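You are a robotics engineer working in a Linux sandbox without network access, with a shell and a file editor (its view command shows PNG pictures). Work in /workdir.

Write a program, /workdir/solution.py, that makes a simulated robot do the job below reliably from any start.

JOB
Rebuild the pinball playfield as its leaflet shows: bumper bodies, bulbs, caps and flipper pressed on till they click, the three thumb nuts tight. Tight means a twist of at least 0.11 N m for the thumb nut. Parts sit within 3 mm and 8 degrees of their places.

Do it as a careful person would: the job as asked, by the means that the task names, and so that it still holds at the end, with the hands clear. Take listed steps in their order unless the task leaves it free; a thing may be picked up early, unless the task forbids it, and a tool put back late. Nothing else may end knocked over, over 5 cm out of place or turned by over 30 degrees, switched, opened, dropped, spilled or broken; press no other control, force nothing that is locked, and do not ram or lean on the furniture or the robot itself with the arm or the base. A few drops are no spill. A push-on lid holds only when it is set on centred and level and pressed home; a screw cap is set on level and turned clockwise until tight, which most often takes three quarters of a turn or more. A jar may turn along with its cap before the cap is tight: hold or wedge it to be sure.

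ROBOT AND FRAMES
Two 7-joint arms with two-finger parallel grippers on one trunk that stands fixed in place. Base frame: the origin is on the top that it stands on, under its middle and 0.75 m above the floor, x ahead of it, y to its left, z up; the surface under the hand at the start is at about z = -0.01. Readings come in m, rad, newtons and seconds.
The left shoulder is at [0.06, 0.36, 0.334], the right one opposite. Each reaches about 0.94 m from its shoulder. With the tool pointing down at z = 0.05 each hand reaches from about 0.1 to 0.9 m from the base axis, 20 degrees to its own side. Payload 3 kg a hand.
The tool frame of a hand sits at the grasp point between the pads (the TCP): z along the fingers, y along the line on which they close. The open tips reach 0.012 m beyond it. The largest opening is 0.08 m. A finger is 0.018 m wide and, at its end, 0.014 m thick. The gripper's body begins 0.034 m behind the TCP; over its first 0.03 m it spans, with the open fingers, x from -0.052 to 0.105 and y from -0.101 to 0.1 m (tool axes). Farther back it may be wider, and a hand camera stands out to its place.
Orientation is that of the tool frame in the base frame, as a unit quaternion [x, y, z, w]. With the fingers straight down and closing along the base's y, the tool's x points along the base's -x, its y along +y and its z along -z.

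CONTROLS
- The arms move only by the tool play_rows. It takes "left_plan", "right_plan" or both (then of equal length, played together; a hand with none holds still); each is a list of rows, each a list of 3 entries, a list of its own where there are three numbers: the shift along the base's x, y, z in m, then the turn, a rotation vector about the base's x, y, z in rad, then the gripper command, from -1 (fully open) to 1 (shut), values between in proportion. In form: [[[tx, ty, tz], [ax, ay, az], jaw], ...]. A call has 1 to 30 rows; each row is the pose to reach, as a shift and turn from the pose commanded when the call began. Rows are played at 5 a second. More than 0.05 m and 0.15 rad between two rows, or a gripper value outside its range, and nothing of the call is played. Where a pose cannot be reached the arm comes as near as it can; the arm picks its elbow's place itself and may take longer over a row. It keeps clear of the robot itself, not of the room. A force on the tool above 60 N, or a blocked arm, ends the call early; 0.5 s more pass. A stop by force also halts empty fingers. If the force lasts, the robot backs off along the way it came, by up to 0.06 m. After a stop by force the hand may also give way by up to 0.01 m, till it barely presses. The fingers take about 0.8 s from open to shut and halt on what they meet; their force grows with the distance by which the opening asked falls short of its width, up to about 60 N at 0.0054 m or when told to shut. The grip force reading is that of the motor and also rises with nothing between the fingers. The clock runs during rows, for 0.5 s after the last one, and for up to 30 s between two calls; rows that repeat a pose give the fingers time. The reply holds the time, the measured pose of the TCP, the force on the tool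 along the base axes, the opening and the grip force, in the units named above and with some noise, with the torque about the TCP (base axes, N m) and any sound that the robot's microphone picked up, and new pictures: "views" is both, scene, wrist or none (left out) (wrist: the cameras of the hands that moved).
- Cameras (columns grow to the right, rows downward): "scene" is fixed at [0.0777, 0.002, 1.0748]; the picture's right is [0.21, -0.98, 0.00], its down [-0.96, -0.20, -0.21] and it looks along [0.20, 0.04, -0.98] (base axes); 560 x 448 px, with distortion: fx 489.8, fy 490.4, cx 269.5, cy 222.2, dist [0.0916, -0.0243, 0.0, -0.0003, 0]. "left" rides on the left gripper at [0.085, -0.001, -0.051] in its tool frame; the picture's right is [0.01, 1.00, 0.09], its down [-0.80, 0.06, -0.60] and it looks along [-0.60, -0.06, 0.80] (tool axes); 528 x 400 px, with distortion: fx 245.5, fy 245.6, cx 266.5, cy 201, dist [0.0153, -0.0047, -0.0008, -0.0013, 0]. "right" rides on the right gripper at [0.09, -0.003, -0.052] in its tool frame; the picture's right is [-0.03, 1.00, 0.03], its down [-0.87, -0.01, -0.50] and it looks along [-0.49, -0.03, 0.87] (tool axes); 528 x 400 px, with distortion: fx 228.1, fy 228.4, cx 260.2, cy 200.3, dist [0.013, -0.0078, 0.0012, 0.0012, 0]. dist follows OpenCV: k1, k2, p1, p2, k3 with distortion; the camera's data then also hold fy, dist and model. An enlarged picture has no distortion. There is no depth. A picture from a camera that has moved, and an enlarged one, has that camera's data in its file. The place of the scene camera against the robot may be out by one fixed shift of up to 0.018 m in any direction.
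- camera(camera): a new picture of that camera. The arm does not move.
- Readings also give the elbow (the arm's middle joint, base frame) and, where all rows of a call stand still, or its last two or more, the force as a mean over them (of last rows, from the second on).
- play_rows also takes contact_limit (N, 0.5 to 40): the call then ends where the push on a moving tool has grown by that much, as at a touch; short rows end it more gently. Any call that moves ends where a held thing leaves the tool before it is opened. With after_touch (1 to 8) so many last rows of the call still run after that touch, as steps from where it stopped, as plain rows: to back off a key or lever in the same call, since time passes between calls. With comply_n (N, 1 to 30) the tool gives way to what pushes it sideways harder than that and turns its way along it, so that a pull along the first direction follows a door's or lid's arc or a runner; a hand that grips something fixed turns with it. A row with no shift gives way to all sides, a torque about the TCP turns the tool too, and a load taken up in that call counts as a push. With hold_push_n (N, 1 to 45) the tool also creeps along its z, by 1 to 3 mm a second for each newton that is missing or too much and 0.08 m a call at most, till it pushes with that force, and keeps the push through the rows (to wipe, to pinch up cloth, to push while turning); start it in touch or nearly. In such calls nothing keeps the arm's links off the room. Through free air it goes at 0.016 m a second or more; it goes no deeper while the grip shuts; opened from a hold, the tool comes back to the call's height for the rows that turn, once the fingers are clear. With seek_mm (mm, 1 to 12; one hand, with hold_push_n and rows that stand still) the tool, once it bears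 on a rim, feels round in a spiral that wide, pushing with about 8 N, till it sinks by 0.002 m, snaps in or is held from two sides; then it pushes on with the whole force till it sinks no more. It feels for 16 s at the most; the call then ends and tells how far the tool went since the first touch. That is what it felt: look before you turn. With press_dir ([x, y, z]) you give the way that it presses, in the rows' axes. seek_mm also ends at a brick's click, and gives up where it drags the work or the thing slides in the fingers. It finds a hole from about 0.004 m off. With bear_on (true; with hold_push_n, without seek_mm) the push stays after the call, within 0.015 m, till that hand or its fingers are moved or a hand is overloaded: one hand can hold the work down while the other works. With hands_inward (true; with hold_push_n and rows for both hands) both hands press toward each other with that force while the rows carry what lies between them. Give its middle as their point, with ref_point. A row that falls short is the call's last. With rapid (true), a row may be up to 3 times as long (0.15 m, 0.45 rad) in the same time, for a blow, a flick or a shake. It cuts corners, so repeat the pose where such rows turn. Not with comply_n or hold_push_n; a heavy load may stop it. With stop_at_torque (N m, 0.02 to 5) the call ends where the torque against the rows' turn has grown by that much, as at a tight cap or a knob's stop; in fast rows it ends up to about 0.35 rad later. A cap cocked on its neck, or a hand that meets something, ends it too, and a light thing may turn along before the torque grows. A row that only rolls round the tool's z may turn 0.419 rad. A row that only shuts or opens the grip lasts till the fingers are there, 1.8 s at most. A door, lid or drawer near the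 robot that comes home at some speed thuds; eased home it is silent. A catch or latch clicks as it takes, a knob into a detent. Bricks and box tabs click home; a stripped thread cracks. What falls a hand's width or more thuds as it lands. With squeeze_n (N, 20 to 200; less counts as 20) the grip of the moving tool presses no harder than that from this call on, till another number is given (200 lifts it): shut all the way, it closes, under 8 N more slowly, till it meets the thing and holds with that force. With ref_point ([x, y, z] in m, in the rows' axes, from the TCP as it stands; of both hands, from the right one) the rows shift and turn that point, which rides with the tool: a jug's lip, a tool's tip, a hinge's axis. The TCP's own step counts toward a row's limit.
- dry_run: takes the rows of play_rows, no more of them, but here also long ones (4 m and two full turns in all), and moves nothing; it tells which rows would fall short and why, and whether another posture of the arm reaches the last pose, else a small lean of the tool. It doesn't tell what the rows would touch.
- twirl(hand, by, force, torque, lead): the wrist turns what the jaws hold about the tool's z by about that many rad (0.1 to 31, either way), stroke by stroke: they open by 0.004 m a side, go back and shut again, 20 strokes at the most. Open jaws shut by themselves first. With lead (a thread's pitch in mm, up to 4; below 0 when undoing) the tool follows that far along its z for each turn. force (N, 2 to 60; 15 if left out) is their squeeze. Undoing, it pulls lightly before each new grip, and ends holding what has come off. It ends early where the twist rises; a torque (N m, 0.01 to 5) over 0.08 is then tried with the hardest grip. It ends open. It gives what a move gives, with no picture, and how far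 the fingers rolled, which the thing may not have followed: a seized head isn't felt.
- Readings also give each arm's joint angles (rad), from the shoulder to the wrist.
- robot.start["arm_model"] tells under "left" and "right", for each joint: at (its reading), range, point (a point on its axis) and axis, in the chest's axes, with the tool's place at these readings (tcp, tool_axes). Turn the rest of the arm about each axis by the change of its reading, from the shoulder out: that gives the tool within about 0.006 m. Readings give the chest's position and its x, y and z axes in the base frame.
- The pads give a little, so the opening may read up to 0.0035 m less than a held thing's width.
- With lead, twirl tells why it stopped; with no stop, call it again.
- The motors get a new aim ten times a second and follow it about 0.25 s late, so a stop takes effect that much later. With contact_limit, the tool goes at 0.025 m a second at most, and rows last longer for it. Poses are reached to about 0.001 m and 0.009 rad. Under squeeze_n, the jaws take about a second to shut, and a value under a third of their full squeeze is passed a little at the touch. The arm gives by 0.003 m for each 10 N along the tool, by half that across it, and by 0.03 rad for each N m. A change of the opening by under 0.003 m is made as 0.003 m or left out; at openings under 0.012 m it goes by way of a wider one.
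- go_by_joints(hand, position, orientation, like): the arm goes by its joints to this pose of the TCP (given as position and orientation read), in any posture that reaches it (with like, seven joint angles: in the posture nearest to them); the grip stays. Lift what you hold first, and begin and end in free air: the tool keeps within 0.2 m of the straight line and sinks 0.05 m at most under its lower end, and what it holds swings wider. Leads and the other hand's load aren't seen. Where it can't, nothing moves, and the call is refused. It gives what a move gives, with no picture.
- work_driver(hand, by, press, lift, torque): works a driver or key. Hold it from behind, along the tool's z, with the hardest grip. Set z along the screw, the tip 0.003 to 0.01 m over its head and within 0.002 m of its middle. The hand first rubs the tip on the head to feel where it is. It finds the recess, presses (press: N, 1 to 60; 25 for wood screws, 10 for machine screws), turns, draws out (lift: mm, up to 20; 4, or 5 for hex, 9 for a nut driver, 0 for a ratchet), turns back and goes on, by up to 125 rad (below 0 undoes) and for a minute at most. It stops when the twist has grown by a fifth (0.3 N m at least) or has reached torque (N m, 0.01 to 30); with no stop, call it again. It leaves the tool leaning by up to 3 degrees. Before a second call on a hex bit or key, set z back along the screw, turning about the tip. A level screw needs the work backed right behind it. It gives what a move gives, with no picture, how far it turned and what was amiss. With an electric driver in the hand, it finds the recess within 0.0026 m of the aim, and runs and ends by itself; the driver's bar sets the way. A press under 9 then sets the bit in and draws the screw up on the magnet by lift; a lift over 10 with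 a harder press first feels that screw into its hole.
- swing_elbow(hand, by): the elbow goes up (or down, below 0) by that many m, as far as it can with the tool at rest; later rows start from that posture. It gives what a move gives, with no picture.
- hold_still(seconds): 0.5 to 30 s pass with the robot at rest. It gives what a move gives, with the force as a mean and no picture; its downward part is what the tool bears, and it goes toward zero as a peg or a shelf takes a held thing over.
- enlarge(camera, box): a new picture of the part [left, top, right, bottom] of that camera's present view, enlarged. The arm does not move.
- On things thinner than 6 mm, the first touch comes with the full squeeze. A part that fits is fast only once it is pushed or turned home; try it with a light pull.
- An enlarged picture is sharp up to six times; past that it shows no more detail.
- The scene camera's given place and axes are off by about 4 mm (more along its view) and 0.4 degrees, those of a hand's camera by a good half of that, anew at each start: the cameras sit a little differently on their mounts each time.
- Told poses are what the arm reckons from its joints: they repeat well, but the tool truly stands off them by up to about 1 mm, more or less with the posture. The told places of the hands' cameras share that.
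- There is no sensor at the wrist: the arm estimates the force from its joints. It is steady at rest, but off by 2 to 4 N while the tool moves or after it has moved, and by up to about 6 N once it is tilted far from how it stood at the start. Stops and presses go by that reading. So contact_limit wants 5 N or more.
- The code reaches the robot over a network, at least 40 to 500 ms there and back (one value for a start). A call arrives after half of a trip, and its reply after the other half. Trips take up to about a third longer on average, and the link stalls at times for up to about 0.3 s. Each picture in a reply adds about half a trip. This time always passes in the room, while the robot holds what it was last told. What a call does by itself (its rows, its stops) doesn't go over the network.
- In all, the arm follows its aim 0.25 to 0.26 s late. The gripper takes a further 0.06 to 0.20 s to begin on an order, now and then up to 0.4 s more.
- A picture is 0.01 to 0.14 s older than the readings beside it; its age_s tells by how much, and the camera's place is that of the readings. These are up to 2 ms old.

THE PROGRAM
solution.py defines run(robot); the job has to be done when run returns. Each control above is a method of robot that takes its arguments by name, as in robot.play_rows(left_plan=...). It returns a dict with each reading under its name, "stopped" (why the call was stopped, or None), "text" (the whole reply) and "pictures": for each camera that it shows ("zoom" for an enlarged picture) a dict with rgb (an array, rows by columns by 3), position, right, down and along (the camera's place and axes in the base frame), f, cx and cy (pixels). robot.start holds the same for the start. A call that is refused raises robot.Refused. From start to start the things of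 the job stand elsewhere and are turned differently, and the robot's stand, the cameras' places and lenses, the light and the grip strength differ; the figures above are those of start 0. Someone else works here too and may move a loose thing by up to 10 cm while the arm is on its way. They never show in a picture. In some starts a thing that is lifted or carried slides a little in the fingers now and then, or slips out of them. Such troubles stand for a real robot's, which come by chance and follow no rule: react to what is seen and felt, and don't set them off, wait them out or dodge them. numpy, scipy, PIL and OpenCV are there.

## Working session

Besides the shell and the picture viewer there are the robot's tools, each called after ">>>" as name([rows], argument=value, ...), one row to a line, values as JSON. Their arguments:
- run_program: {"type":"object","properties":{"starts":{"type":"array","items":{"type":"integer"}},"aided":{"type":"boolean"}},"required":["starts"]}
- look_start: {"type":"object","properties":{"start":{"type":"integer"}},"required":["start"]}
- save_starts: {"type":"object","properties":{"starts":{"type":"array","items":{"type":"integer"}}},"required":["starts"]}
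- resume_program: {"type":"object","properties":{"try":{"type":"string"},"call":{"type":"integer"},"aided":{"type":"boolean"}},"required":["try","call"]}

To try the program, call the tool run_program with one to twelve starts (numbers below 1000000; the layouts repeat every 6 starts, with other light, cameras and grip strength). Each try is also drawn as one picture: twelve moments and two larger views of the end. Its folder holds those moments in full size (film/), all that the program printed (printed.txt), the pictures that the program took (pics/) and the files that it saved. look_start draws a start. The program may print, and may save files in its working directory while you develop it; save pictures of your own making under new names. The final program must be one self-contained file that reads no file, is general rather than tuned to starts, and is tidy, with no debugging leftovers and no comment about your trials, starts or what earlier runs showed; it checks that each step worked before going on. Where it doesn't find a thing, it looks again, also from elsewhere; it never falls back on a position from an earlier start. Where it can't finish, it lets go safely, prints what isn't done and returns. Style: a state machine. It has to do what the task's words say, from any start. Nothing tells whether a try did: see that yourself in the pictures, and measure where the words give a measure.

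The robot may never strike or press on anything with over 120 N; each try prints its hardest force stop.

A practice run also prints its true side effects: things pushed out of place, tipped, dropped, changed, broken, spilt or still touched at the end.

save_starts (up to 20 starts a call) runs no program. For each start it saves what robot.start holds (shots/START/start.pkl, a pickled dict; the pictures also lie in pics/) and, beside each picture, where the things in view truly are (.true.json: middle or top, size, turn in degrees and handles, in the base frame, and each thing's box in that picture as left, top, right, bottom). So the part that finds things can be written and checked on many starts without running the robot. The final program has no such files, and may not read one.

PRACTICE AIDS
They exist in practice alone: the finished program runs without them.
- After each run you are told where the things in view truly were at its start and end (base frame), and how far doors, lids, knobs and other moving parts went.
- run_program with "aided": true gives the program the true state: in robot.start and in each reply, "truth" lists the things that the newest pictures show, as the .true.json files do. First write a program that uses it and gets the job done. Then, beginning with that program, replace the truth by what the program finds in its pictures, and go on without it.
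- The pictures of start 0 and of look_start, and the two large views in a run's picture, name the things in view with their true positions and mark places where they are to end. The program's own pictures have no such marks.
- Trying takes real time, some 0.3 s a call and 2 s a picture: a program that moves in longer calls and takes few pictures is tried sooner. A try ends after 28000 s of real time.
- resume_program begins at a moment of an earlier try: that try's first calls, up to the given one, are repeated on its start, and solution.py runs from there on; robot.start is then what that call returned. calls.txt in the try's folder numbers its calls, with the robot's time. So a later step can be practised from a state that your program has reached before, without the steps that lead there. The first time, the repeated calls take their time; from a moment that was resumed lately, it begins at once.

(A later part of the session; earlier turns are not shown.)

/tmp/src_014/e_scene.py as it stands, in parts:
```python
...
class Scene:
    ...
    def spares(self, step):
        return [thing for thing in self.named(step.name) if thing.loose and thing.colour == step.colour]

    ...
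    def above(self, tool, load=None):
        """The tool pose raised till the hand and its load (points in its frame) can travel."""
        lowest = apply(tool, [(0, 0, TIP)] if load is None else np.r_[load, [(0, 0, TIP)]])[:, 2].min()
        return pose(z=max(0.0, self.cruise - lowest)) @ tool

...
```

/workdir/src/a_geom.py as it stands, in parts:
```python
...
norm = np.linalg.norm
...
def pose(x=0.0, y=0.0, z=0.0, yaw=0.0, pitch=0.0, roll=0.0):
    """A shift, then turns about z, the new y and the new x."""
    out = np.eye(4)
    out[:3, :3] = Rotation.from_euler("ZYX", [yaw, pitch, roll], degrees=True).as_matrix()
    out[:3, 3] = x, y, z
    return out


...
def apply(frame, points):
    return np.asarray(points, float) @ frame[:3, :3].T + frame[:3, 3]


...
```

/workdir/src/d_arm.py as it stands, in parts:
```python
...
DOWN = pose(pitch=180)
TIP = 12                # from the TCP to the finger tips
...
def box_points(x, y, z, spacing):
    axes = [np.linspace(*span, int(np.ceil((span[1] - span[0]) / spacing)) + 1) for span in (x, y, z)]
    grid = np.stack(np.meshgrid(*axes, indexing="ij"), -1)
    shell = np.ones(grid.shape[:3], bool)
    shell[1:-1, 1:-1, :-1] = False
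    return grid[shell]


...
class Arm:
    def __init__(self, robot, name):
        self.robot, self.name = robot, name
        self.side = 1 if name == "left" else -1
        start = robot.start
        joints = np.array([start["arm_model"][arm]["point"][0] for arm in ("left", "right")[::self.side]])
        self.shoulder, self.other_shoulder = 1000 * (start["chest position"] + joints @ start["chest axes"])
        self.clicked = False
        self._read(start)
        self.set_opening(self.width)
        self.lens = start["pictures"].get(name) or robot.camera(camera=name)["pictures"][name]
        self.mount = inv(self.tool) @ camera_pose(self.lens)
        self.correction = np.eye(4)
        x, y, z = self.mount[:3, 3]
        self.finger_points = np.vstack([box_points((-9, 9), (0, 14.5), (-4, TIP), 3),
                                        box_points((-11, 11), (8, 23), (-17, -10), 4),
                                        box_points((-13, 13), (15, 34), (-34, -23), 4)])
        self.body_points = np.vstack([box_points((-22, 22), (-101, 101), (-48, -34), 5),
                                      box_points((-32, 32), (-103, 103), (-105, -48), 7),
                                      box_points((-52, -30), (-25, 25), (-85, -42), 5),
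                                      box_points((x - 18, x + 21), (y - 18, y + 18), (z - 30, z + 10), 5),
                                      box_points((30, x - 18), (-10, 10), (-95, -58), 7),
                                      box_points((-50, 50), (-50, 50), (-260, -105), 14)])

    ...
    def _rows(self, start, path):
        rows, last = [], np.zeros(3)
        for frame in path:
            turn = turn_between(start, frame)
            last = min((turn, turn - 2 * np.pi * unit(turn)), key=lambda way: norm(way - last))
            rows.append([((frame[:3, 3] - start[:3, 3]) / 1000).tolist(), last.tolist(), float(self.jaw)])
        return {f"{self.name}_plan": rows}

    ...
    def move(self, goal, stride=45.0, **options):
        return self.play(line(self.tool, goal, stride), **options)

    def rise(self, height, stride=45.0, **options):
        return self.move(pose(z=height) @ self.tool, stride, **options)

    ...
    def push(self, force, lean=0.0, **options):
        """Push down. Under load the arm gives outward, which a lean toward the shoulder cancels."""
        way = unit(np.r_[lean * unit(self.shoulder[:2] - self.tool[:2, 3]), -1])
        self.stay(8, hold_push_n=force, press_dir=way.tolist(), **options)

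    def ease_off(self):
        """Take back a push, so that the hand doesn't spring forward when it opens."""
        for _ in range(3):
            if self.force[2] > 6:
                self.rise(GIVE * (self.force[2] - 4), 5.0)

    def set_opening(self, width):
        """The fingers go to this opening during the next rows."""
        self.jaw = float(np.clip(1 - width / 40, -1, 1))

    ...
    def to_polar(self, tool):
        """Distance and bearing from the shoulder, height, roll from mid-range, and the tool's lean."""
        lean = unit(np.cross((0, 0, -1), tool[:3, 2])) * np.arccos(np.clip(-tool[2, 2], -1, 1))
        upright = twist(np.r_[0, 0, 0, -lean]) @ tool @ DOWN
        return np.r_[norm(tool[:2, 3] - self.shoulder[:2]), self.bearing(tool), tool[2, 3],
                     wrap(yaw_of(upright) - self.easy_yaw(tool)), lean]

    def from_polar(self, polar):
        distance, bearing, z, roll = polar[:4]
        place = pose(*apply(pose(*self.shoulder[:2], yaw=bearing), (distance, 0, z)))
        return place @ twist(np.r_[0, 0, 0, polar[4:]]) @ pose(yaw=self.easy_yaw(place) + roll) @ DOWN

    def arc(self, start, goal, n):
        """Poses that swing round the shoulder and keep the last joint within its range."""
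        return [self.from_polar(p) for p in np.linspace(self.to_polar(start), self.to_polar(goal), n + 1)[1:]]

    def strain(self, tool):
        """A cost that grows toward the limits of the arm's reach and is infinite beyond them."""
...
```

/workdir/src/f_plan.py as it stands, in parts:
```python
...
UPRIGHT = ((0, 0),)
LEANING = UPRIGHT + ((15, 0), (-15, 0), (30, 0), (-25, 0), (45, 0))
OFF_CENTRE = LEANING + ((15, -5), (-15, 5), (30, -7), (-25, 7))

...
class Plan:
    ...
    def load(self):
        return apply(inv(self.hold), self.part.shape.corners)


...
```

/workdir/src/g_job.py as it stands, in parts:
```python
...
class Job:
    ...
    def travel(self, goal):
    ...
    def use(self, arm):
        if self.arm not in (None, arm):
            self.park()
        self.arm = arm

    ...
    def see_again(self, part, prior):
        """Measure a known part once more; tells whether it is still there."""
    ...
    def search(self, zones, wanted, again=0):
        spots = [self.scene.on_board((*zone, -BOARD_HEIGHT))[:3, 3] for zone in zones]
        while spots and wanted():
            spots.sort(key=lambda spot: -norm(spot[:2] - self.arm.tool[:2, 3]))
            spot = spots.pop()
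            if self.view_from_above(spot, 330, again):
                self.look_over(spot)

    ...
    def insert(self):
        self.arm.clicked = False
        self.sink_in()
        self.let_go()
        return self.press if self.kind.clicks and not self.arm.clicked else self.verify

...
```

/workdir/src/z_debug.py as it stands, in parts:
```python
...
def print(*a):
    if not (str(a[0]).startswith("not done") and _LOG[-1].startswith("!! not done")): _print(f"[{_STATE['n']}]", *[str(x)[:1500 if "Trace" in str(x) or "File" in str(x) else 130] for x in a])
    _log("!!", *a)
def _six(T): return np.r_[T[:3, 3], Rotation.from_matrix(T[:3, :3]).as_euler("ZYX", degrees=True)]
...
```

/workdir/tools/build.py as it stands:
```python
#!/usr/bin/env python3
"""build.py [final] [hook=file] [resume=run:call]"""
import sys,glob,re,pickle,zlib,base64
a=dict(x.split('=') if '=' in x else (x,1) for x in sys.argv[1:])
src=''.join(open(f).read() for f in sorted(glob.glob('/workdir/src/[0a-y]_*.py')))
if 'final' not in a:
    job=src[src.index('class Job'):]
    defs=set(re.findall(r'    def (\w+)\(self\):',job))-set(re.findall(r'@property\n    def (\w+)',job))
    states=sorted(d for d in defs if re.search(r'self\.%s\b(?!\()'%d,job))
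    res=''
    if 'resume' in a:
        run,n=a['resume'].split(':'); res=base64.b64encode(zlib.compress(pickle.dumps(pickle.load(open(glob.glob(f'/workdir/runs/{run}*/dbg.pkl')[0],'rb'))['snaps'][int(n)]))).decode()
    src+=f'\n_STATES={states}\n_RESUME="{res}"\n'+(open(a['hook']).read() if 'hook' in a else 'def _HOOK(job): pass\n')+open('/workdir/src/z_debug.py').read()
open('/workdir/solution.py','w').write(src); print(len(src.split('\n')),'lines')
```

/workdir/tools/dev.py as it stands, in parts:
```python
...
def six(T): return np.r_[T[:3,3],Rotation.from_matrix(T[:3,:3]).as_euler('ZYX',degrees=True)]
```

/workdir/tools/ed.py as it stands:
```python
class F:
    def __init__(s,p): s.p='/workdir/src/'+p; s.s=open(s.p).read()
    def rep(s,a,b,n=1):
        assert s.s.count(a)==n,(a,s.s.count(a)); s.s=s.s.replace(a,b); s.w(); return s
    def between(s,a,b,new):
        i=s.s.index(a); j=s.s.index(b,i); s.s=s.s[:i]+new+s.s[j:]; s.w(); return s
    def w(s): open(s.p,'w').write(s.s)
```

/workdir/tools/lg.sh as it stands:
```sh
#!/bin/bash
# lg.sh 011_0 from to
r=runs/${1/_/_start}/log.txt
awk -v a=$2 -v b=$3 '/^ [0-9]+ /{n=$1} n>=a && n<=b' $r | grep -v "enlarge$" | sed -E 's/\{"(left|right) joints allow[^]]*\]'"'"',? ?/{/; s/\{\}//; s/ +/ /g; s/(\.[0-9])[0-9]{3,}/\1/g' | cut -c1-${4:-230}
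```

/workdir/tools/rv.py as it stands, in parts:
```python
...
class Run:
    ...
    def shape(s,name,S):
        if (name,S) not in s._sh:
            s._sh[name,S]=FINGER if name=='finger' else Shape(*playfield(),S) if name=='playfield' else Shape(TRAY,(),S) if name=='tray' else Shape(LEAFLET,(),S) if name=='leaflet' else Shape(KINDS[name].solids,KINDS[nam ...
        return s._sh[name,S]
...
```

```bash
cd /workdir && grep -n "== choose" runs/014_start14/log.txt | head -3; grep "plan \|missing" runs/014_start14/log.txt | head; cat /tmp/h1.py | head -40; cat > /tmp/h2.py <<'EOF'
def _HOOK(job):
    def go():
        sc=job.scene; out=[]
        for arm in (job.right, job.left):
            job.use(arm)
            job.travel(arm.from_polar((600,55,300,0,0,0,0)) if arm is job.right else arm.from_polar((450,0,300,0,0,0,0)))
            for (x,y) in ((188,357),(160,357),(170,400)):
                for pitch in (-25,0,30,45,60,75):
                    for yaw in range(0,360,20):
                        tool=pose(x,y,sc.table+20,yaw)@DOWN@pose(pitch=pitch)
                        pol=arm.to_polar(tool)
                        if abs(pol[3])>170: continue
                        if norm(apply(tool,(0,0,-200))[:2]-job.left.shoulder[:2])<(150 if arm is job.right else 200): continue
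                        hov=pose(z=25)@tool
                        far=pose(120,-60 if arm is job.right else 0,100)@tool
                        path=[arm.tool]+arm.arc(arm.tool,far,5)+[hov,tool]
                        try: t=arm.robot.dry_run(**arm._rows(arm.tool,path))["text"]
                        except arm.robot.Refused as e: t="REF"
                        out.append((arm.name,x,y,pitch,yaw,pol[3],arm.strain(tool),t))
        _EXTRA['dry']=out
    job.find_playfield=go
EOF
```

```text
154:== choose yellow skirt at (-75, 42) (after call 97)
199:== choose yellow skirt at (17, 52) (after call 122)
213:== choose yellow skirt at (17, 52) (after call 133)
   missing [('cap', 'red')]
   plan 4.6 right MOUNT [266.89 252.9   18.84  31.41   0.03  -0.07] [383.62 149.86  60.95  10.56   0.     0.  ] cpu 3.8
def _HOOK(job):
    def go():
        L,R=job.left,job.right; sc=job.scene
        job.arm=R; job.travel(sc.above(R.tool)); job.travel(R.from_polar((480,50,160,0,0,0,0)))
        for r,b,z in ((420,25,360),(420,50,420),(420,75,420),(600,50,450),(600,25,550),(420,100,450)):
            job.arm=L; job.travel(L.from_polar((r,b,z,20,0,0,0)))
            out=[]
            for x,y in ((188,357),(160,300),(130,230),(230,400),(260,360)):
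                s=''
                for roll in range(-150,151,50):
                    t=pose(x,y,10); t=t@pose(yaw=R.easy_yaw(t)+roll)@DOWN
                    txt=R.robot.dry_run(**R._rows(R.tool,R.arc(R.tool,sc.above(t),6)+[t]))['text']
                    s+='+' if 'every row' in txt else 'o' if 'other arm' in txt else 'b' if 'body' in txt else '-'
                out.append(s)
            print(r,b,z,L.joints.round(1),out)
    job.find_playfield=go
```

```bash
cd /workdir && python3 tools/build.py hook=/tmp/h2.py resume=014_start14:122
```

```text
1673 lines
```

>>> resume_program(try="runs/014_start14", call=122)

```text
start 14: the program ran to its end; ended at 198 s after 252 calls; force stops 0; side effects: none; picture: runs/015_start14/film.png
truly, at the start (base frame, m): bumper skirt middle [0.267, 0.253, 0.006], turned -59.0 degrees; bumper ring middle [0.534, -0.113, 0.034], turned -79.0 degrees; bumper ring middle [0.551, -0.206, 0.034], turned -79.0 degrees; green post middle [0.184, 0.076, 0.012], turned 74.0 degrees; slingshot shield middle [0.37, -0.163, 0.011], turned -76.0 degrees; purple target middle [0.474, -0.22, 0.028], turned -79.0 degrees; red bumper body middle [0.355, 0.27, 0.019], turned 117.0 degrees; white bulb middle [0.452, -0.102, 0.022], turned 101.0 degrees; red bumper cap middle [0.444, 0.298, 0.01], turned 95.0 degrees; blue bumper body middle [0.338, 0.378, 0.019], turned 91.0 degrees; white bulb middle [0.461, -0.148, 0.022], turned 101.0 degrees; blue bumper cap middle [0.442, 0.428, 0.01], turned 77.0 degrees; thumb nut middle [0.233, -0.085, 0.005], turned 126.0 degrees; thumb nut middle [0.199, -0.047, 0.005], turned 104.0 degrees; thumb nut middle [0.245, -0.215, 0.005], turned 128.0 degrees; white flipper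 middle [0.36, -0.249, 0.01], turned -5.0 degrees
truly, at the end (base frame, m): bumper skirt middle [0.383, 0.15, 0.047], turned -79.0 degrees; bumper ring middle [0.534, -0.113, 0.034], turned -79.0 degrees; bumper skirt middle [0.187, 0.358, 0.006], turned -146.0 degrees; bumper ring middle [0.551, -0.206, 0.034], turned -79.0 degrees; green post middle [0.152, 0.215, 0.012], turned 69.0 degrees; green post middle [0.184, 0.076, 0.012], turned 74.0 degrees; green post middle [0.141, 0.116, 0.012], turned 96.0 degrees; slingshot shield middle [0.37, -0.163, 0.011], turned -76.0 degrees; purple target middle [0.474, -0.22, 0.028], turned -79.0 degrees; red bumper body middle [0.355, 0.27, 0.019], turned 117.0 degrees; white bulb middle [0.452, -0.102, 0.022], turned 101.0 degrees; red bumper cap middle [0.444, 0.298, 0.01], turned 95.0 degrees; blue bumper body middle [0.338, 0.378, 0.019], turned 91.0 degrees; white bulb middle [0.461, -0.148, 0.022], turned 101.0 degrees; blue bumper cap middle [0.442, 0.428, 0.01], turned 77.0 degrees; thumb nut middle [0.233, -0.085, 0.005], turned 126.0 degrees
calls 252 t 190.1 cpu 2
```

```bash
cd /workdir && cat > /tmp/d2.py <<'EOF'
import pickle,re,sys,itertools
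D=pickle.load(open(f'/workdir/runs/{sys.argv[1]}/dbg.pkl','rb'))['extra']['dry']
print(len(D))
for k,g in itertools.groupby(D,key=lambda d:d[:4]):
    s=[]
    for d in g:
        t=d[7]
        c='+' if 'every row' in t else 'R' if t=='REF' else (re.search(r'\(row (\d)',t)[1]+('o' if 'other arm' in t else 'b' if 'body' in t else 'i' if 'itself' in t else 'j' if 'joint' in t else '?')+str(int(1000*float(re.search(r'short by ([\d.]+) m',t)[1]))))
        s.append(f'{d[4]}:{c}'+('' if d[6]<99 else '*'))
    print(k,*s)
print(set(re.sub(r'[\d.,]+','',d[7]) for d in D))
EOF
python3 /tmp/d2.py 015_start14; grep REFUSED runs/015_start14/log.txt | cut -c1-200 | sed 's/^ [0-9]*//' | sort | uniq -c | sort -rn | head -3
```

```text
248
('right', 188, 357, -25) 100:7b74* 120:7b42 140:7b8 160:7b10 180:7b10 200:7o19 220:7o67* 240:7o125* 260:7o154*
('right', 188, 357, 30) 0:7o54 20:7b38* 40:7o87* 60:6?8* 80:6o18* 260:7b92* 280:7b73* 320:7b37* 340:7b47
('right', 188, 357, 45) 0:7b11 20:6?16* 40:6?53* 60:5?11* 80:5?8* 100:5o18* 260:7b90* 280:7b62* 320:7b10* 340:7b12
('right', 188, 357, 60) 0:+* 20:5?5* 40:5?38* 60:5?49* 80:5?45* 100:5o45* 120:4o9* 240:7b106* 260:7b87 280:7b56* 320:7b8* 340:+
('right', 188, 357, 75) 0:6?26* 20:5?36* 40:4?12* 60:4?21* 80:4?16* 100:4o18* 120:4o26* 240:7b106* 260:6j25 280:7j87* 320:7b7* 340:+
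('right', 160, 357, -25) 120:7b67* 140:7b44* 160:7b42 180:7b46 200:7o58 220:7o96* 240:7o144*
('right', 160, 357, 30) 0:7b48 20:7o48 40:7o86* 60:7o144* 80:6o38* 280:7b100* 320:7b46* 340:7b44
('right', 160, 357, 45) 0:7b23 20:7?58* 40:6?43* 60:5?4* 80:5o15* 100:5o37* 260:7b119* 280:7b89 320:7o44* 340:7b29
('right', 160, 357, 60) 0:7b23* 20:6?47* 40:5?32* 60:5?46* 80:5?41* 100:5o56* 240:7b134* 260:7b115 280:7b80 320:7b41* 340:7b29
('right', 160, 357, 75) 0:7?48* 20:5?28* 40:4?7* 60:4?18* 80:4?13* 100:4o18* 120:4o28* 240:7b135* 260:6j29 280:7j136 320:7b40* 340:7b28
('right', 170, 400, -25) 120:7b86* 140:7b55* 160:7b29 180:7o48* 200:7o77* 220:6?15* 240:6?30* 260:6o41* 280:5o6*
('right', 170, 400, 30) 0:7b48* 20:7?144* 40:6?38* 60:6?52* 80:5o8* 100:5o20* 320:7b48* 340:7b48
('right', 170, 400, 45) 0:7?29* 20:6?57* 40:5?29* 60:5?41* 80:5?38* 100:5o41* 120:5o61* 280:7b104* 320:7o48* 340:7b23
('right', 170, 400, 60) 0:6?31* 20:5?35* 40:4?4* 60:4?14* 80:4?10* 100:4o16* 120:4o20* 140:4o20* 260:7b122* 280:7b98 320:7b30* 340:7b23
('right', 170, 400, 75) 0:6?60* 20:5?61* 40:4?29* 60:4?38* 80:4?34* 100:4o30* 120:4o50* 140:4o48* 260:6j26* 280:7b94 320:7b30* 340:7b22*
('left', 188, 357, -25) 160:7j95* 180:7j70* 200:7j54*
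('left', 188, 357, 30) 0:7b37* 20:7b37* 40:7j31* 320:7b36* 340:7b37*
('left', 188, 357, 45) 0:7b9* 20:7b10* 40:7b16* 60:7j32* 80:7b71* 280:7b74* 300:7b35* 320:7b23* 340:7b10*
('left', 188, 357, 60) 0:+ 20:+ 40:7b18 60:7b32* 80:7b62* 280:7b66* 300:7b34* 320:7b19 340:+
('left', 188, 357, 75) 0:+ 20:+ 40:7b16 60:7b32 80:7b56* 100:7b90* 260:7b93* 280:7b60* 300:7b32 320:7b19 340:+
('left', 160, 357, 30) 0:7b58*
('left', 160, 357, 45) 0:7b21* 20:7j28* 40:7j50* 60:7j69* 300:7j81* 320:7b53* 340:7b31*
('left', 160, 357, 60) 0:7b12 20:7b28 40:7b50* 60:7b65* 80:7b96* 280:7b100* 300:7b66* 320:7b53* 340:7b31
('left', 160, 357, 75) 0:7b12 20:7b27 40:7b49 60:7b65 80:7b90* 260:7b125* 280:7b94* 300:7b66 320:7b52 340:7b29
('left', 170, 400, -25) 200:7j82*
('left', 170, 400, 30) 0:7b38* 20:7b37* 40:7b38* 60:7j55* 340:7b58*
('left', 170, 400, 45) 0:7b16* 20:7b15* 40:7b16* 60:7b31* 80:7j59* 320:7b44* 340:7b29*
('left', 170, 400, 60) 0:7b9 20:+ 40:7b3 60:7b31 80:7b47* 100:7b90* 300:7b69* 320:7b44* 340:7b29
('left', 170, 400, 75) 0:7b7 20:+ 40:8b19 60:7b29 80:7b46 100:7b84* 120:7b114* 280:7b99* 300:7b63* 320:7b44 340:7b29
{'right hand would fall short: row   (row : joint   at its end ( is at the shoulder); short by  m and  rad; no clear posture reaches the last pose from here; it does with the tool turned by [-  ] rad about the base axes)', "left hand would fall short: row   (row : the arm would meet the robot's body; short by  m and  rad; no clear posture reaches the last pose from here)", 'right hand would fall short: row    (row : the arm is stretched; short by  m and  rad; no clear posture reaches the last pose from here; it does with the tool turned by [  -] rad about the base axes)', "left hand would fall short: row   (row : the arm would meet the robot's body; short by  m and  rad; no clear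 posture reaches the last pose from here; it does with the tool turned by [ - ] rad about the base axes)", 'left hand would fall short: row   (row : joint  at its end ( is at the shoulder); short by  m and  rad; no clear posture reaches the last pose from here)', "left hand would fall short: row  (row : the arm would meet the robot's body; short by  m and  rad; another posture of the arm reaches the last pose)", 'right hand would fall short: row    (row : the arm would meet the other arm; short by  m and  rad; no clear posture reaches the last pose from here)', "left hand would fall short: row   (row : the arm would meet the robot's body; short by  m and  rad; no clear posture reaches the last pose from here; it does with the tool turned by [  ] rad about the base axes)", 'right hand would fall short: row   (row : joint   at its end ( is at the shoulder); short by  m and  rad; no clear posture reaches the last pose from here; it does with the tool turned by [  ] rad about the base axes)', 'right hand would fall short: row      (row : the arm is stretched; short by  m and  rad; no clear posture reaches the last pose from here)', 'every row is in reach', 'left hand would fall short: row   (row : joint  at its end ( is at the shoulder); short by  m and  rad; no clear posture reaches the last pose from here; it does with the tool turned by [-  ] rad about the base axes)', "right hand would fall short: row   (row : the arm would meet the robot's body; short by  m and  rad; no clear posture reaches the last pose from here; it does with the tool turned by [  ] rad about the base axes)", 'right hand would fall short: row     (row : the arm would meet the other arm; short by  m and  rad; no clear posture reaches the last pose from here)', "left hand would fall short: row   (row :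 the arm would meet the robot's body; short by  m and  rad; no clear posture reaches the last pose from here; it does with the tool turned by [-  ] rad about the base axes)", 'left hand would fall short: row   (row : joint   at its end ( is at the shoulder); short by  m and  rad; no clear posture reaches the last pose from here; it does with the tool turned by [-  ] rad about the base axes)', 'right hand would fall short: row   (row : the arm would meet the other arm; short by  m and  rad; no clear posture reaches the last pose from here; it does with the tool turned by [  -] rad about the base axes)', 'right hand would fall short: row   (row : the arm is stretched; short by  m and  rad; no clear posture reaches the last pose from here)', "right hand would fall short: row   (row : the arm would meet the robot's body; short by  m and  rad; another posture of the arm reaches the last pose)", 'right hand would fall short: row    (row : joint   at its end ( is at the shoulder); short by  m and  rad; no clear posture reaches the last pose from here)', "left hand would fall short: row   (row : the arm would meet the robot's body; short by  m and  rad; another posture of the arm reaches the last pose)", 'right hand would fall short: row     (row : the arm is stretched; short by  m and  rad; no clear posture reaches the last pose from here)', 'right hand would fall short: row   (row : the arm is stretched; short by  m and  rad; no clear posture reaches the last pose from here; it does with the tool turned by [  -] rad about the base axes)', 'right hand would fall short: row    (row : joint   at its end ( is at the shoulder); short by  m and  rad; no clear posture reaches the last pose from here; it does with the tool turned by [ - ] rad about the base axes)', "right hand would fall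 short: row   (row : the arm would meet the robot's body; short by  m and  rad; no clear posture reaches the last pose from here; it does with the tool turned by [  -] rad about the base axes)", "left hand would fall short: row   (row : the arm would meet the robot's body; short by  m and  rad; no clear posture reaches the last pose from here; it does with the tool turned by [- - ] rad about the base axes)", 'right hand would fall short: row   (row : the arm would meet the other arm; short by  m and  rad; no clear posture reaches the last pose from here)', "right hand would fall short: row   (row : the arm would meet the robot's body; short by  m and  rad; no clear posture reaches the last pose from here)", 'right hand would fall short: row    (row : the arm is stretched; short by  m and  rad; no clear posture reaches the last pose from here)', "right hand would fall short: row   (row : the arm would meet the robot's body; short by  m and  rad; no clear posture reaches the last pose from here; it does with the tool turned by [-  ] rad about the base axes)", 'right hand would fall short: row      (row : the arm would meet the other arm; short by  m and  rad; no clear posture reaches the last pose from here)'}
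```

```bash
cd /workdir && cat > /tmp/h3.py <<'EOF'
def _HOOK(job):
    def go():
        sc=job.scene; arm=job.left; job.use(arm)
        part=sc.spares(job.step)[0]; print(_six(part.pose), sc.table)
        arm.set_opening(0)
        c=apply(part.pose,(0,0,part.shape.top))
        tool=pose(c[0]+6,c[1],c[2],0)@DOWN@pose(pitch=52)@pose(9,0,-TIP)
        job.travel(pose(x=60)@sc.above(tool))
        arm.move(pose(z=15)@tool,12.0); print('hov',arm.stopped,arm.force)
        job.see_again(part,part.pose); print(_six(part.pose))
        arm.move(pose(z=-5)@tool,2.0,contact_limit=5); print((arm.tool-tool)[:3,3],arm.force)
        arm.push(10); print((arm.tool-tool)[:3,3],arm.force)
        arm.move(pose(x=50)@arm.tool,3.0,hold_push_n=10,press_dir=[0,0,-1]); print((arm.tool-tool)[:3,3],arm.force,arm.stopped)
        arm.ease_off(); arm.rise(30,10.0)
        print(job.see_again(part,pose(x=47)@part.pose),_six(part.pose))
        # support heights
        arm=job.right; job.use(arm); arm.set_opening(0)
        for pitch in (0,45,52,60,75,90,-25,-35,-50,-70):
            t=pose(480,-420,0,0 if pitch>0 else 170)@DOWN@pose(pitch=pitch)
            if pitch>0: t=pose(-120)@t
            low=apply(t,np.r_[arm.body_points,arm.finger_points])[:,2].min()
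            t=pose(z=sc.table-low)@t
            job.travel(pose(z=120)@t); arm.move(pose(z=18)@t,12.0)
            arm.move(pose(z=-25)@t,2.0,contact_limit=6)
            print(pitch,'model tcp',round(t[2,3]-sc.table,1),'real',round(arm.tool[2,3]-sc.table,1),arm.force,arm.reply['right_moment'])
            arm.rise(40,12.0)
    job.find_playfield=go
EOF
python3 tools/build.py hook=/tmp/h3.py resume=014_start14:122; cd tools; python3 maps.py 014_14
```

```text
1679 lines
```

View /workdir/runs/015_start14/film.png

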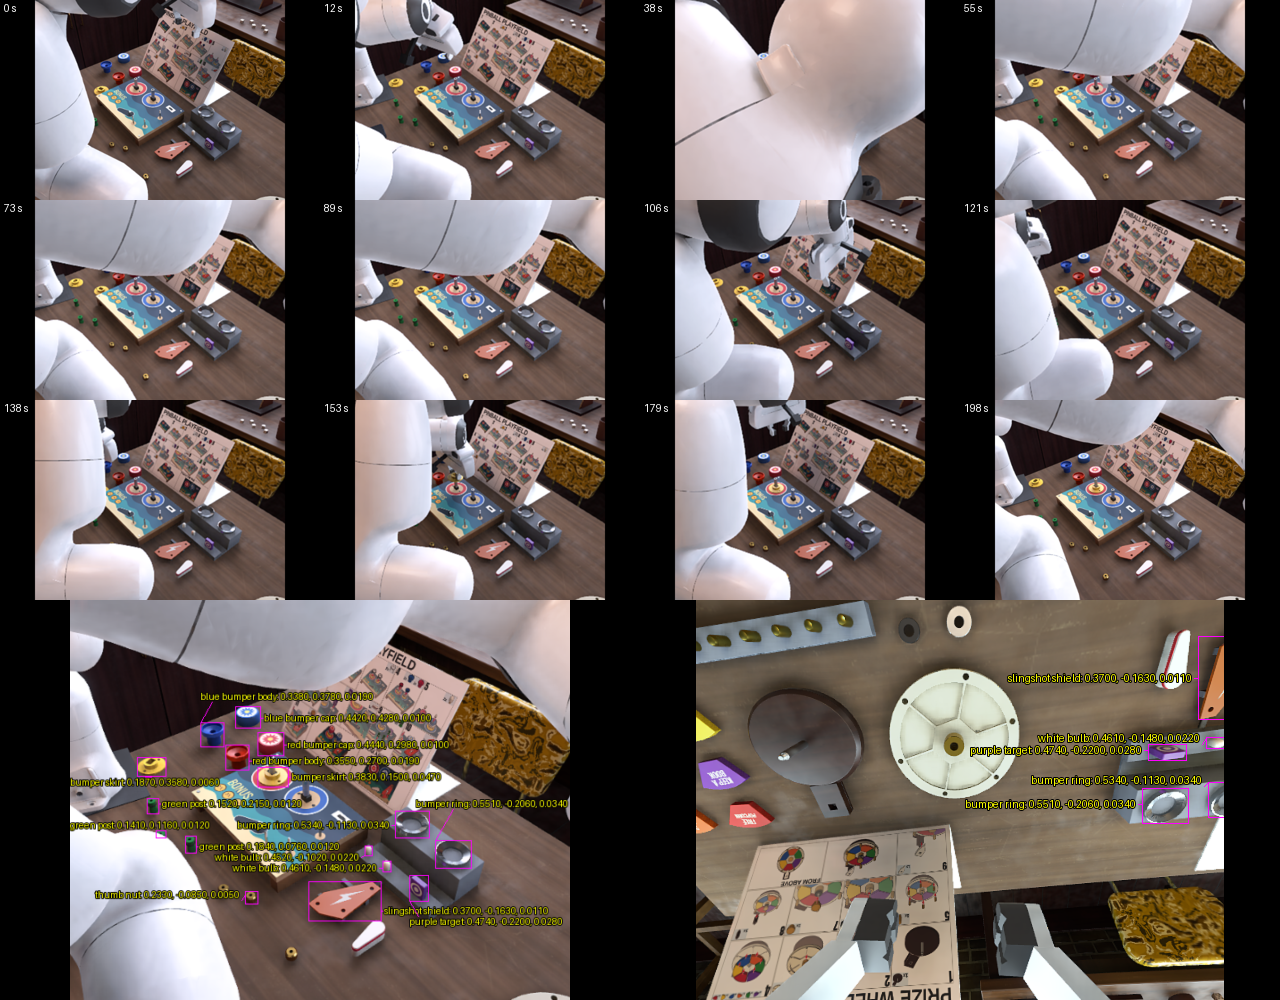

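```bash
cd /workdir && ls runs/014_start14/pics | head -5; cp runs/014_start14/pics/000_scene.png /tmp/v.png 2>/dev/null || cp shots/2/pics/000_scene.png /tmp/v.png
```

```text
000_left.json
000_left.png
000_right.json
000_right.png
000_scene.json
```

View /tmp/v.png

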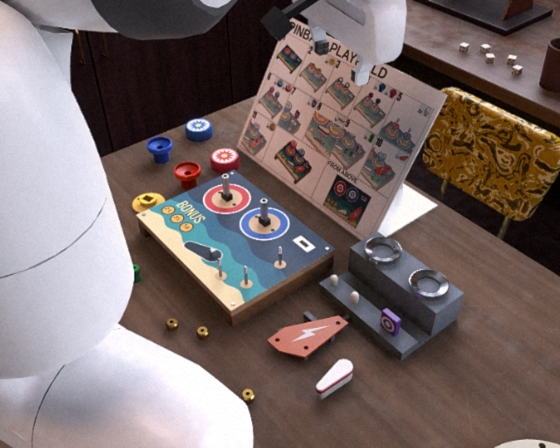

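```bash
cd /workdir && sed -i 's/(0,45,52,60,75,90,-25,-35,-50,-70)/(0,45,52,60,70,-25,-35,-50)/; s/pose(480,-420,0/pose(480,-372,0/; s/pose(-120)@t/pose(-80)@t/' /tmp/h3.py && python3 tools/build.py hook=/tmp/h3.py resume=014_start14:122
```

```text
1679 lines
```

>>> resume_program(try="runs/014_start14", call=122)

```text
start 14: the program ran to its end; ended at 275 s after 43 calls; force stops 0; side effects: none; picture: runs/016_start14/film.png
truly, at the start (base frame, m): bumper skirt middle [0.267, 0.253, 0.006], turned -59.0 degrees; bumper ring middle [0.534, -0.113, 0.034], turned -79.0 degrees; bumper ring middle [0.551, -0.206, 0.034], turned -79.0 degrees; green post middle [0.184, 0.076, 0.012], turned 74.0 degrees; slingshot shield middle [0.37, -0.163, 0.011], turned -76.0 degrees; purple target middle [0.474, -0.22, 0.028], turned -79.0 degrees; red bumper body middle [0.355, 0.27, 0.019], turned 117.0 degrees; white bulb middle [0.452, -0.102, 0.022], turned 101.0 degrees; red bumper cap middle [0.444, 0.298, 0.01], turned 95.0 degrees; blue bumper body middle [0.338, 0.378, 0.019], turned 91.0 degrees; white bulb middle [0.461, -0.148, 0.022], turned 101.0 degrees; blue bumper cap middle [0.442, 0.428, 0.01], turned 77.0 degrees; thumb nut middle [0.233, -0.085, 0.005], turned 126.0 degrees; thumb nut middle [0.199, -0.047, 0.005], turned 104.0 degrees; thumb nut middle [0.245, -0.215, 0.005], turned 128.0 degrees; white flipper middle [0.36, -0.249, 0.01], turned -5.0 degrees
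truly, at the end (base frame, m): bumper skirt middle [0.383, 0.15, 0.047], turned -79.0 degrees; bumper ring middle [0.534, -0.113, 0.034], turned -79.0 degrees; bumper skirt middle [0.22, 0.357, 0.006], turned -146.0 degrees; bumper ring middle [0.551, -0.206, 0.034], turned -79.0 degrees; slingshot shield middle [0.37, -0.163, 0.011], turned -76.0 degrees; purple target middle [0.474, -0.22, 0.028], turned -79.0 degrees; red bumper body middle [0.355, 0.27, 0.019], turned 117.0 degrees; white bulb middle [0.452, -0.102, 0.022], turned 101.0 degrees; red bumper cap middle [0.444, 0.298, 0.01], turned 95.0 degrees; blue bumper body middle [0.366, 0.384, 0.019], turned 95.0 degrees; white bulb middle [0.461, -0.148, 0.022], turned 101.0 degrees; blue bumper cap middle [0.442, 0.428, 0.01], turned 77.0 degrees; thumb nut middle [0.233, -0.085, 0.005], turned 126.0 degrees; thumb nut middle [0.199, -0.047, 0.005], turned 104.0 degrees; thumb nut middle [0.245, -0.215, 0.005], turned 128.0 degrees; white flipper middle [0.36, -0.249, 0.01], turned -5.0 degrees
[2] [188.15 358.56  -1.87  34.25  -0.04   0.13] -1.8385917414009185
[4] hov None [-0.5  1.9  0.7]
[5] [187.49 357.87  -1.75  34.06   0.33   0.02]
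[6] [0.42 0.07 0.45] [-0.6  1.6  0.9]
[7] [0.32 0.07 0.35] [-1.6  1.4 10.2]
[8] [49.62 -0.03 -2.05] [-2.5  3.3  2. ] None
[10] False [187.49 357.87  -1.75  34.06   0.33   0.02]
[14] 0 model tcp 12.0 real 12.4 [0.3 0.5 0.9] [-0.09, 0.11, -0.05]
[18] 45 model tcp 14.8 real 15.0 [ 3.4 -2.  -0.7] [-0.05, 0.41, -0.31]
[22] 52 model tcp 15.1 real 14.5 [ 3.8 -3.2 -1.3] [0.02, 0.55, -0.34]
[26] 60 model tcp 24.0 real 22.6 [ 1.9 -3.1 -1.6] [-0.07, 0.42, -0.46]
[30] 70 model tcp 34.5 real 33.6 [ 4.1 -2.7 -2.6] [-0.14, 0.64, -0.45]
[34] -25 model tcp 14.7 real 14.9 [ 1.2 -0.9  0.1] [-0.02, 0.19, -0.13]
[38] -35 model tcp 28.5 real 15.2 [ 2.  -1.7  0.3] [0.07, 0.27, -0.17]
[42] -50 model tcp 55.7 real 41.5 [ 2.8 -1.6  0.4] [-0.15, 0.39, -0.32]
calls 43 t 274.6 cpu 1
```

```bash
cd /workdir/tools && cat > /tmp/p.py <<'EOF'
import sys; sys.path.insert(0,'/workdir/tools')
from rv import *
for L in range(6):
    for r in (f'011_start{L}',f'014_start{L+12}'):
        try: R=Run(r); s=R.snaps[min(R.snaps)]
        except Exception as e: continue
        print(r[4:],six(s['board'])[[0,1,3]].round().astype(int),*[f"{n[:2]}({T[0,3]:.0f},{T[1,3]:.0f})" for n,T,c,l in sorted(s['things'],key=lambda t:(t[0],t[1][1,3])) if n in('skirt','body','cap','post','nut','flipper')], 'm',[m[[0,2],3].round().tolist() for m in s['mount']])
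EOF
python3 /tmp/p.py
```

```text
start0 [395  45 -93] bo(452,198) bo(442,298) ca(540,195) ca(633,328) fl(280,-156) nu(299,-239) nu(245,-72) nu(170,-8) po(208,61) po(250,135) po(170,181) sk(359,245) sk(301,359) m [[85.0, -52.0], [90.0, -52.0]]
start12 [395  46 -93] bo(452,198) bo(443,299) ca(540,196) ca(633,330) fl(280,-155) nu(300,-238) nu(245,-71) nu(170,-8) po(208,61) po(250,135) po(170,181) sk(359,245) sk(301,359) m [[86.0, -51.0], [84.0, -48.0]]
start1 [367  43 -94] bo(427,219) bo(435,335) ca(517,237) ca(587,342) fl(355,-317) nu(204,-123) nu(246,-13) nu(130,4) po(146,66) po(207,205) po(233,309) sk(349,254) sk(306,343) m [[83.0, -49.0], [93.0, -51.0]]
start13 [367  43 -94] bo(428,219) bo(435,335) ca(518,236) ca(588,341) fl(355,-317) nu(204,-123) nu(246,-13) nu(129,4) po(146,66) po(208,204) po(233,308) sk(350,253) sk(306,342) m [[88.0, -52.0], [87.0, -49.0]]
start2 [354  65 -79] bo(355,270) bo(339,378) ca(445,297) ca(443,428) fl(380,-245) nu(245,-215) nu(233,-85) nu(199,-47) po(184,76) po(141,116) po(152,214) sk(267,253) sk(188,358) m [[86.0, -51.0], [90.0, -50.0]]
start14 [355  65 -79] bo(356,271) bo(339,379) ca(443,428) fl(380,-245) nu(245,-215) nu(233,-85) nu(199,-47) po(184,76) po(142,116) po(152,215) sk(267,253) sk(188,359) m [[94.0, -54.0], [84.0, -49.0]]
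start3 [ 397    4 -100] bo(486,203) bo(499,270) ca(564,156) ca(603,299) fl(340,-330) nu(235,-190) nu(189,6) po(233,78) po(274,134) po(238,168) sk(385,201) sk(334,342) m [[88.0, -50.0], [89.0, -50.0]]
start15 [ 396    3 -100] bo(485,203) bo(499,270) ca(564,157) ca(603,299) fl(341,-330) nu(235,-191) nu(276,-62) nu(189,5) po(233,77) po(274,133) po(237,167) sk(385,201) sk(333,341) m [[92.0, -55.0], [91.0, -53.0]]
start4 [371  55 -91] bo(415,236) bo(430,359) ca(491,269) ca(528,384) fl(265,-242) nu(266,-146) nu(198,-56) nu(239,13) po(219,109) po(146,110) po(234,284) sk(331,252) sk(295,397) m [[90.0, -49.0], [92.0, -49.0]]
start16 [371  55 -92] bo(414,236) bo(430,360) ca(490,270) ca(528,384) fl(266,-242) nu(267,-145) nu(199,-55) nu(239,14) po(220,110) po(147,111) po(234,285) sk(331,253) sk(295,398) m [[83.0, -49.0], [93.0, -51.0]]
start5 [385  14 -94] bo(445,229) bo(449,315) ca(526,202) ca(536,318) fl(318,-350) nu(262,-80) nu(215,-71) nu(133,-69) po(176,152) po(231,183) po(202,253) sk(340,215) sk(255,332) m [[95.0, -54.0], [86.0, -48.0]]
```

```bash
cd /workdir && cat > /tmp/e1.py <<'EOF'
import sys; sys.path.insert(0,'/workdir/tools')
from ed import F
a=F('d_arm.py')
a.rep("        x, y, z = self.mount[:3, 3]\n","")
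a.rep("box_points((x - 18, x + 21), (y - 18, y + 18), (z - 30, z + 10), 5),","apply(self.mount, box_points((-19, 19), (-12, 12), (-30, 2), 5)),")
a.rep("box_points((30, x - 18), (-10, 10), (-95, -58), 7),","box_points((30, 80), (-10, 10), (-95, -60), 7),")
a.rep("box_points((-52, -30), (-25, 25), (-85, -42), 5)","box_points((-52, -30), (-25, 25), (-85, -44), 5)")
p=F('f_plan.py')
p.rep("((15, 0), (-15, 0), (30, 0), (-25, 0), (45, 0))","((15, 0), (-15, 0), (30, 0), (-33, 0), (45, 0), (54, 0))")
p.rep("((15, -5), (-15, 5), (30, -7), (-25, 7))","((15, -5), (-15, 5), (30, -7), (-33, 7), (54, -5))")
EOF
python3 /tmp/e1.py; cd tools; python3 offline.py; cd ..; cat > /tmp/h4.py <<'EOF'
def _HOOK(job):
    job.steps=job.steps[:11]
EOF
python3 tools/build.py hook=/tmp/h4.py resume=014_start14:122
```

```text
0 skirt:r5/p-0/3s target:r4/p-0/0s flipper:r9/p15/1s shield:l4/p-0/1s
1 target:r4/p-0/0s flipper:l9/p15/1s post:r5/p-0/1s shield:l14/p9/DRAG/1s[ 244. -106.] nut:r8/p-0/2s
2 skirt:r5/p-0/5s skirt:r15/p-15/2s body:r5/p-15/1s target:l4/p-0/0s flipper:r6/p-0/1s post:r6/p-15/1s shield:l5/p-0/1s
3 skirt:r5/p-0/2s target:r5/p-0/0s flipper:l9/p-0/SET DOWN/1s nut:l26/p15/SET DOWN/1s
4 skirt:r10/p-15/2s target:r4/p-0/0s flipper:l7/p-0/1s post:r5/p-0/1s shield:l5/p-0/1s nut:l10/p-0/3s
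5 skirt:r6/p-0/5s skirt:r9/p-15/3s target:r5/p-0/0s flipper:l11/p-0/SET DOWN/1s flipper:r4/p-0/1s post:r5/p-15/1s shield:l6/p-0/1s nut:l26/p15/SET DOWN/1s
1653 lines
```

>>> resume_program(try="runs/014_start14", call=122)

```text
start 14: the program ran to its end; ended at 880 s after 514 calls; force stops 0; side effects: none; picture: runs/017_start14/film.png
truly, at the start (base frame, m): bumper skirt middle [0.267, 0.253, 0.006], turned -59.0 degrees; bumper ring middle [0.534, -0.113, 0.034], turned -79.0 degrees; bumper ring middle [0.551, -0.206, 0.034], turned -79.0 degrees; green post middle [0.184, 0.076, 0.012], turned 74.0 degrees; slingshot shield middle [0.37, -0.163, 0.011], turned -76.0 degrees; purple target middle [0.474, -0.22, 0.028], turned -79.0 degrees; red bumper body middle [0.355, 0.27, 0.019], turned 117.0 degrees; white bulb middle [0.452, -0.102, 0.022], turned 101.0 degrees; red bumper cap middle [0.444, 0.298, 0.01], turned 95.0 degrees; blue bumper body middle [0.338, 0.378, 0.019], turned 91.0 degrees; white bulb middle [0.461, -0.148, 0.022], turned 101.0 degrees; blue bumper cap middle [0.442, 0.428, 0.01], turned 77.0 degrees; thumb nut middle [0.233, -0.085, 0.005], turned 126.0 degrees; thumb nut middle [0.199, -0.047, 0.005], turned 104.0 degrees; thumb nut middle [0.245, -0.215, 0.005], turned 128.0 degrees; white flipper middle [0.36, -0.249, 0.01], turned -5.0 degrees
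truly, at the end (base frame, m): bumper skirt middle [0.383, 0.15, 0.047], turned -79.0 degrees; bumper ring middle [0.383, 0.15, 0.044], turned -79.0 degrees; bumper skirt middle [0.411, 0.057, 0.047], turned 101.0 degrees; bumper ring middle [0.411, 0.058, 0.044], turned -79.0 degrees; green post middle [0.152, 0.215, 0.012], turned 69.0 degrees; green post middle [0.184, 0.076, 0.012], turned 74.0 degrees; green post middle [0.141, 0.116, 0.012], turned 96.0 degrees; slingshot shield middle [0.37, -0.163, 0.011], turned -76.0 degrees; purple target middle [0.465, -0.23, 0.022], turned -147.0 degrees; red bumper body middle [0.383, 0.15, 0.075], turned 116.0 degrees; red bumper cap middle [0.383, 0.15, 0.101], turned 63.0 degrees; blue bumper body middle [0.411, 0.057, 0.075], turned 77.0 degrees; blue bumper cap middle [0.411, 0.057, 0.101], turned 27.0 degrees; thumb nut middle [0.233, -0.085, 0.005], turned 126.0 degrees; thumb nut middle [0.199, -0.047, 0.005], turned 104.0 degrees; thumb nut middle [0.245, -0.215, 0.005], turned 128.0 degrees
[25] approach: the skirt is not where it was
[81] verify: the ring is not in its seat
[94] approach: the ring is not where it was
[123] verify: the ring is not in its seat
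[136] approach: the ring is not where it was
[146] approach: the ring is not where it was
[404] carry: the target has slipped out of the fingers
[513] no purple target was found
[514] not done: purple target at (95, 70)
calls 514 t 879.9 cpu 63
```

```bash
cd /workdir && python3 tools/st.py 017; grep "   plan" runs/017_start14/log.txt | head -8; tools/lg.sh 017_14 20 27 200;  tools/lg.sh 017_14 396 412 200
```

```text
14 skirt 2 hand .83(2.6 1.5 -1.3 .1 10.2 -.7) hand .77(.5 -.5 -.8 0 -.7 .2) sin(-.4 .1 -.3)
14 skirt 23 !approach: the skirt is not where it w
14 skirt 32 hand .82(1.0 -.1 -.5 -.2 .3 .6) sin(-.1 -.1 .1) seat .90(-.1 0 .5 .2 -.1 -.2)
14 ring 56 hand .83(.3 .6 .2 -.1 .2 0) sin(-.6 .4 .6) seat .41(0 -.5 1.2 0 .2 2.0) !verify: the ring is not in its seat
14 ring 90 !approach: the ring is not where it wa
14 ring 100 hand .87(1.0 -.4 -.7 .9 .9 -.1) sin(1.2 .9 1.0) seat .41(-.8 -.6 1.6 -.1 -2.6 2.4) !verify: the ring is not in its seat
14 ring 131 !approach: the ring is not where it wa
14 ring 142 !approach: the ring is not where it wa
14 ring 154 hand .87(-1.2 -.2 .1 .9 -1.4 .1) sin(.8 .2 1.0) seat .88(-.1 -1.2 1.1 0 -.2 1.4)
14 ring 180 hand .81(-.4 .5 -.1 -.2 .1 -.3) sin(-.8 1.5 .7) seat .83(-.7 1.6 .9 0 -.2 -2.2)
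14 body 204 hand .88(.3 0 0 .1 0 0) sin(-.4 .1 1.0) snap28 seat .93(.1 .1 .1 0 0 .1)
14 body 240 hand .78(.1 .4 .3 -.2 -.1 0) sin(0 .7 1.1) snap28 seat .88(0 -.1 .5 0 -.1 .1)
14 bulb 273 hand .81(-.1 .2 .3 .2 .4 0) snap12 sin(-.3 .4 -.6) seat .97(.6 -.3 .3 0 -.5 1.5)
14 bulb 298 hand .80(.1 .1 .6 .7 .8 0) snap12 sin(.3 1.2 -.7) seat .97(-.1 -.2 .5 0 .3 .1)
14 cap 325 hand .98(-.2 .4 0 0 .2 0) sin(.2 1.2 .4) snap28 seat .99(.1 0 -.2 0 0 -.1)
14 cap 359 hand .97(.2 .2 .1 .1 0 0) sin(.1 .6 .3) snap28 seat .96(-.1 -.2 -.3 0 .1 -.1)
14 target 394 !carry: the target has slipped out of !no purple target was found
   plan 14.6 right MOUNT [190.31 358.1   20.   169.33 -33.06  -0.14] [410.34  55.28  61.92  55.56 -33.     0.  ] cpu 2.3
   plan 4.5 right MOUNT [271.33 123.99  60.79  10.23  -0.03   0.05] [411.58  57.07  60.95  10.56   0.     0.  ] cpu 3.4
   plan 6.6 right MOUNT [274.21 126.47  58.41  39.47  -0.12  -0.08] [411.58  57.07  58.86  40.56   0.     0.  ] cpu 3.4
   plan 2.6 right MOUNT [ 534.32 -113.51   70.77   10.55   -0.07    0.02] [383.62 149.86  80.32  10.56   0.     0.  ] cpu 0.3
   plan 2.3 left MOUNT [385.63 150.51  81.24  10.58  -1.89   0.26] [383.62 149.86  80.32  10.56   0.     0.  ] cpu 0.4
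   plan 3.8 left MOUNT [385.61 150.93  80.55 -19.42   0.17   0.04] [383.62 149.86  80.32 -19.44  -0.     0.  ] cpu 0.3
   plan 4.4 right MOUNT [ 385.18  150.33   81.47 -169.38    2.17    2.56] [ 383.62  149.86   80.32 -169.44    0.      0.  ] cpu 3.3
   plan 5.8 right MOUNT [385.82 150.01  81.41 160.6    2.49   1.12] [383.62 149.86  80.32 160.56  -0.     0.  ] cpu 3.6
 20 t200.8 play_ r (1, [0.0, 0.0, 0.8]) P [271.7, 122.5, 61.4] F [-0.6, 0.2, 3.8] w 29.8 
 21 t202.0 play_ r (2, [0.0, 0.0, 0.0]) P [271.7, 122.5, 61.3] F [-0.5, 0.4, 3.1] w 36.8 
 22 t203.2 play_ r (3, [0.0, 0.0, 25.0]) P [272.3, 121.8, 86.4] F [-1.0, 0.1, 0.0] w 36.8 
== choose yellow skirt at (17, 52) (after call 22)
 23 dry every row is in reach
 plan 4.5 right MOUNT [271.33 123.99 60.79 10.23 -0.03 0.05] [411.58 57.07 60.95 10.56 0. 0. ] cpu 3.4
== approach yellow skirt at (17, 52) (after call 23)
 24 t209.9 play_ r (13, [-1.0, 2.2, 60.0]) P [270.9, 124.8, 146.8] F [-0.7, -0.2, 1.5] w 44.8 
 fit#4 skirt 0.84 [274.69 126.42 39.68 -80.59 -0.01 0.02] d [-2.56 0.01 -0.21 -0.06 -0. -0.81]
!! approach: the skirt is not where it was
== recover yellow skirt at (17, 52) (after call 25)
 26 t211.0 play_ r (1, [0.0, 0.0, 0.0]) P [271.0, 124.8, 146.8] F [-0.5, -0.2, 1.5] w 44.8 
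== look_again yellow skirt at (17, 52) (after call 26)
 27 dry every row is in reach
 fit#85 target 0.87 [ 474.34 -220.31 17.24 -79.59 -0.35 -0.09] d [-0.14 0.06 0.01 -0.28 0.01 -0.13]
 397 t707.4 play_ l (7, [-0.8, 0.5, -74.5]) P [474.2, -220.1, 71.6] F [-2.0, -0.3, -0.5] w 23.7 
 fit#86 target 0.88 [ 474.36 -219.64 17.36 -79.11 -0.41 -0.24] d [ 0.09 -0.36 0.13 -0.36 0.14 0.35]
 399 t708.5 play_ l (1, [0.3, 0.7, -6.3]) P [475.0, -219.1, 66.2] F [-1.7, 0.2, -0.6] w 23.7 
== grip purple target at (95, 70) (after call 399)
 400 t709.7 play_ l (3, [-0.5, -0.3, -12.8]) {'contact_limit': 9} P [474.3, -219.8, 53.0] F [-1.9, 0.6, 0.0] w 23.7 
 401 t711.1 play_ l (2, [0.0, 0.0, 0.0]) {'squeeze_n': 200} P [474.5, -219.7, 53.0] F [-1.2, 0.6, -0.1] w 9.6 
 402 t712.4 play_ l (4, [0.0, 0.0, 18.0]) {'contact_limit': 40} P [474.3, -219.9, 71.3] F [-2.0, -0.8, -0.4] w 9.6 
 403 t713.2 play_ l (1, [0.0, 0.0, 1.5]) P [474.3, -219.8, 72.4] F [-2.7, -0.7, -0.5] w 9.6 
== carry purple target at (95, 70) (after call 403)
 404 t714.5 play_ l (10, [-29.1, 199.7, 109.2]) P [474.6, -219.5, 177.2] F [-1.4, -0.3, 0.3] w 0.0 STOP stopped in row 3 (left hand): the held thing left the tool; the commanded pose is now the measur
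!! carry: the target has slipped out of the fingers
== recover purple target at (95, 70) (after call 404)
 405 t715.2 play_ l (1, [0.0, 0.0, 0.0]) P [474.5, -219.7, 177.1] F [-1.5, 0.1, 0.5] w 0.0 
== look_again purple target at (95, 70) (after call 405)
 406 dry every row is in reach
 407 t719.3 play_ l (13, [-33.4, -5.8, 74.8]) P [441.1, -225.6, 251.6] F [-0.7, -0.6, -2.0] w 80.0 
 fit#87 target 0.15 [ 476.08 -214.27 141.55 -75.65 -0.73 -0.21] d [-0.52 -0.57 -0.01 -0.01 0.1 3.29]
 fit#88 flipper 0.92 [ 380.23 -244.75 -1.43 -4.78 -0.32 -0.19] d [ 0.08 0.3 0.02 -0.15 -0.19 0.1 ]
 fit#89 shield 0.94 [ 369.24 -161.78 7.32 -75.81 0.33 0. ] d [ 6.56 1.2 -0.34 0.04 0.04 -0.01]
 fit#90 target 0.44 [ 457.15 -213.54 -1.34 33.2 0.28 0.36] d [-0.24 0.63 0.49 0.17 0.43 4.64]
== choose purple target at (95, 70) (after call 412)
== find_part purple target at (95, 70) (after call 412)
```

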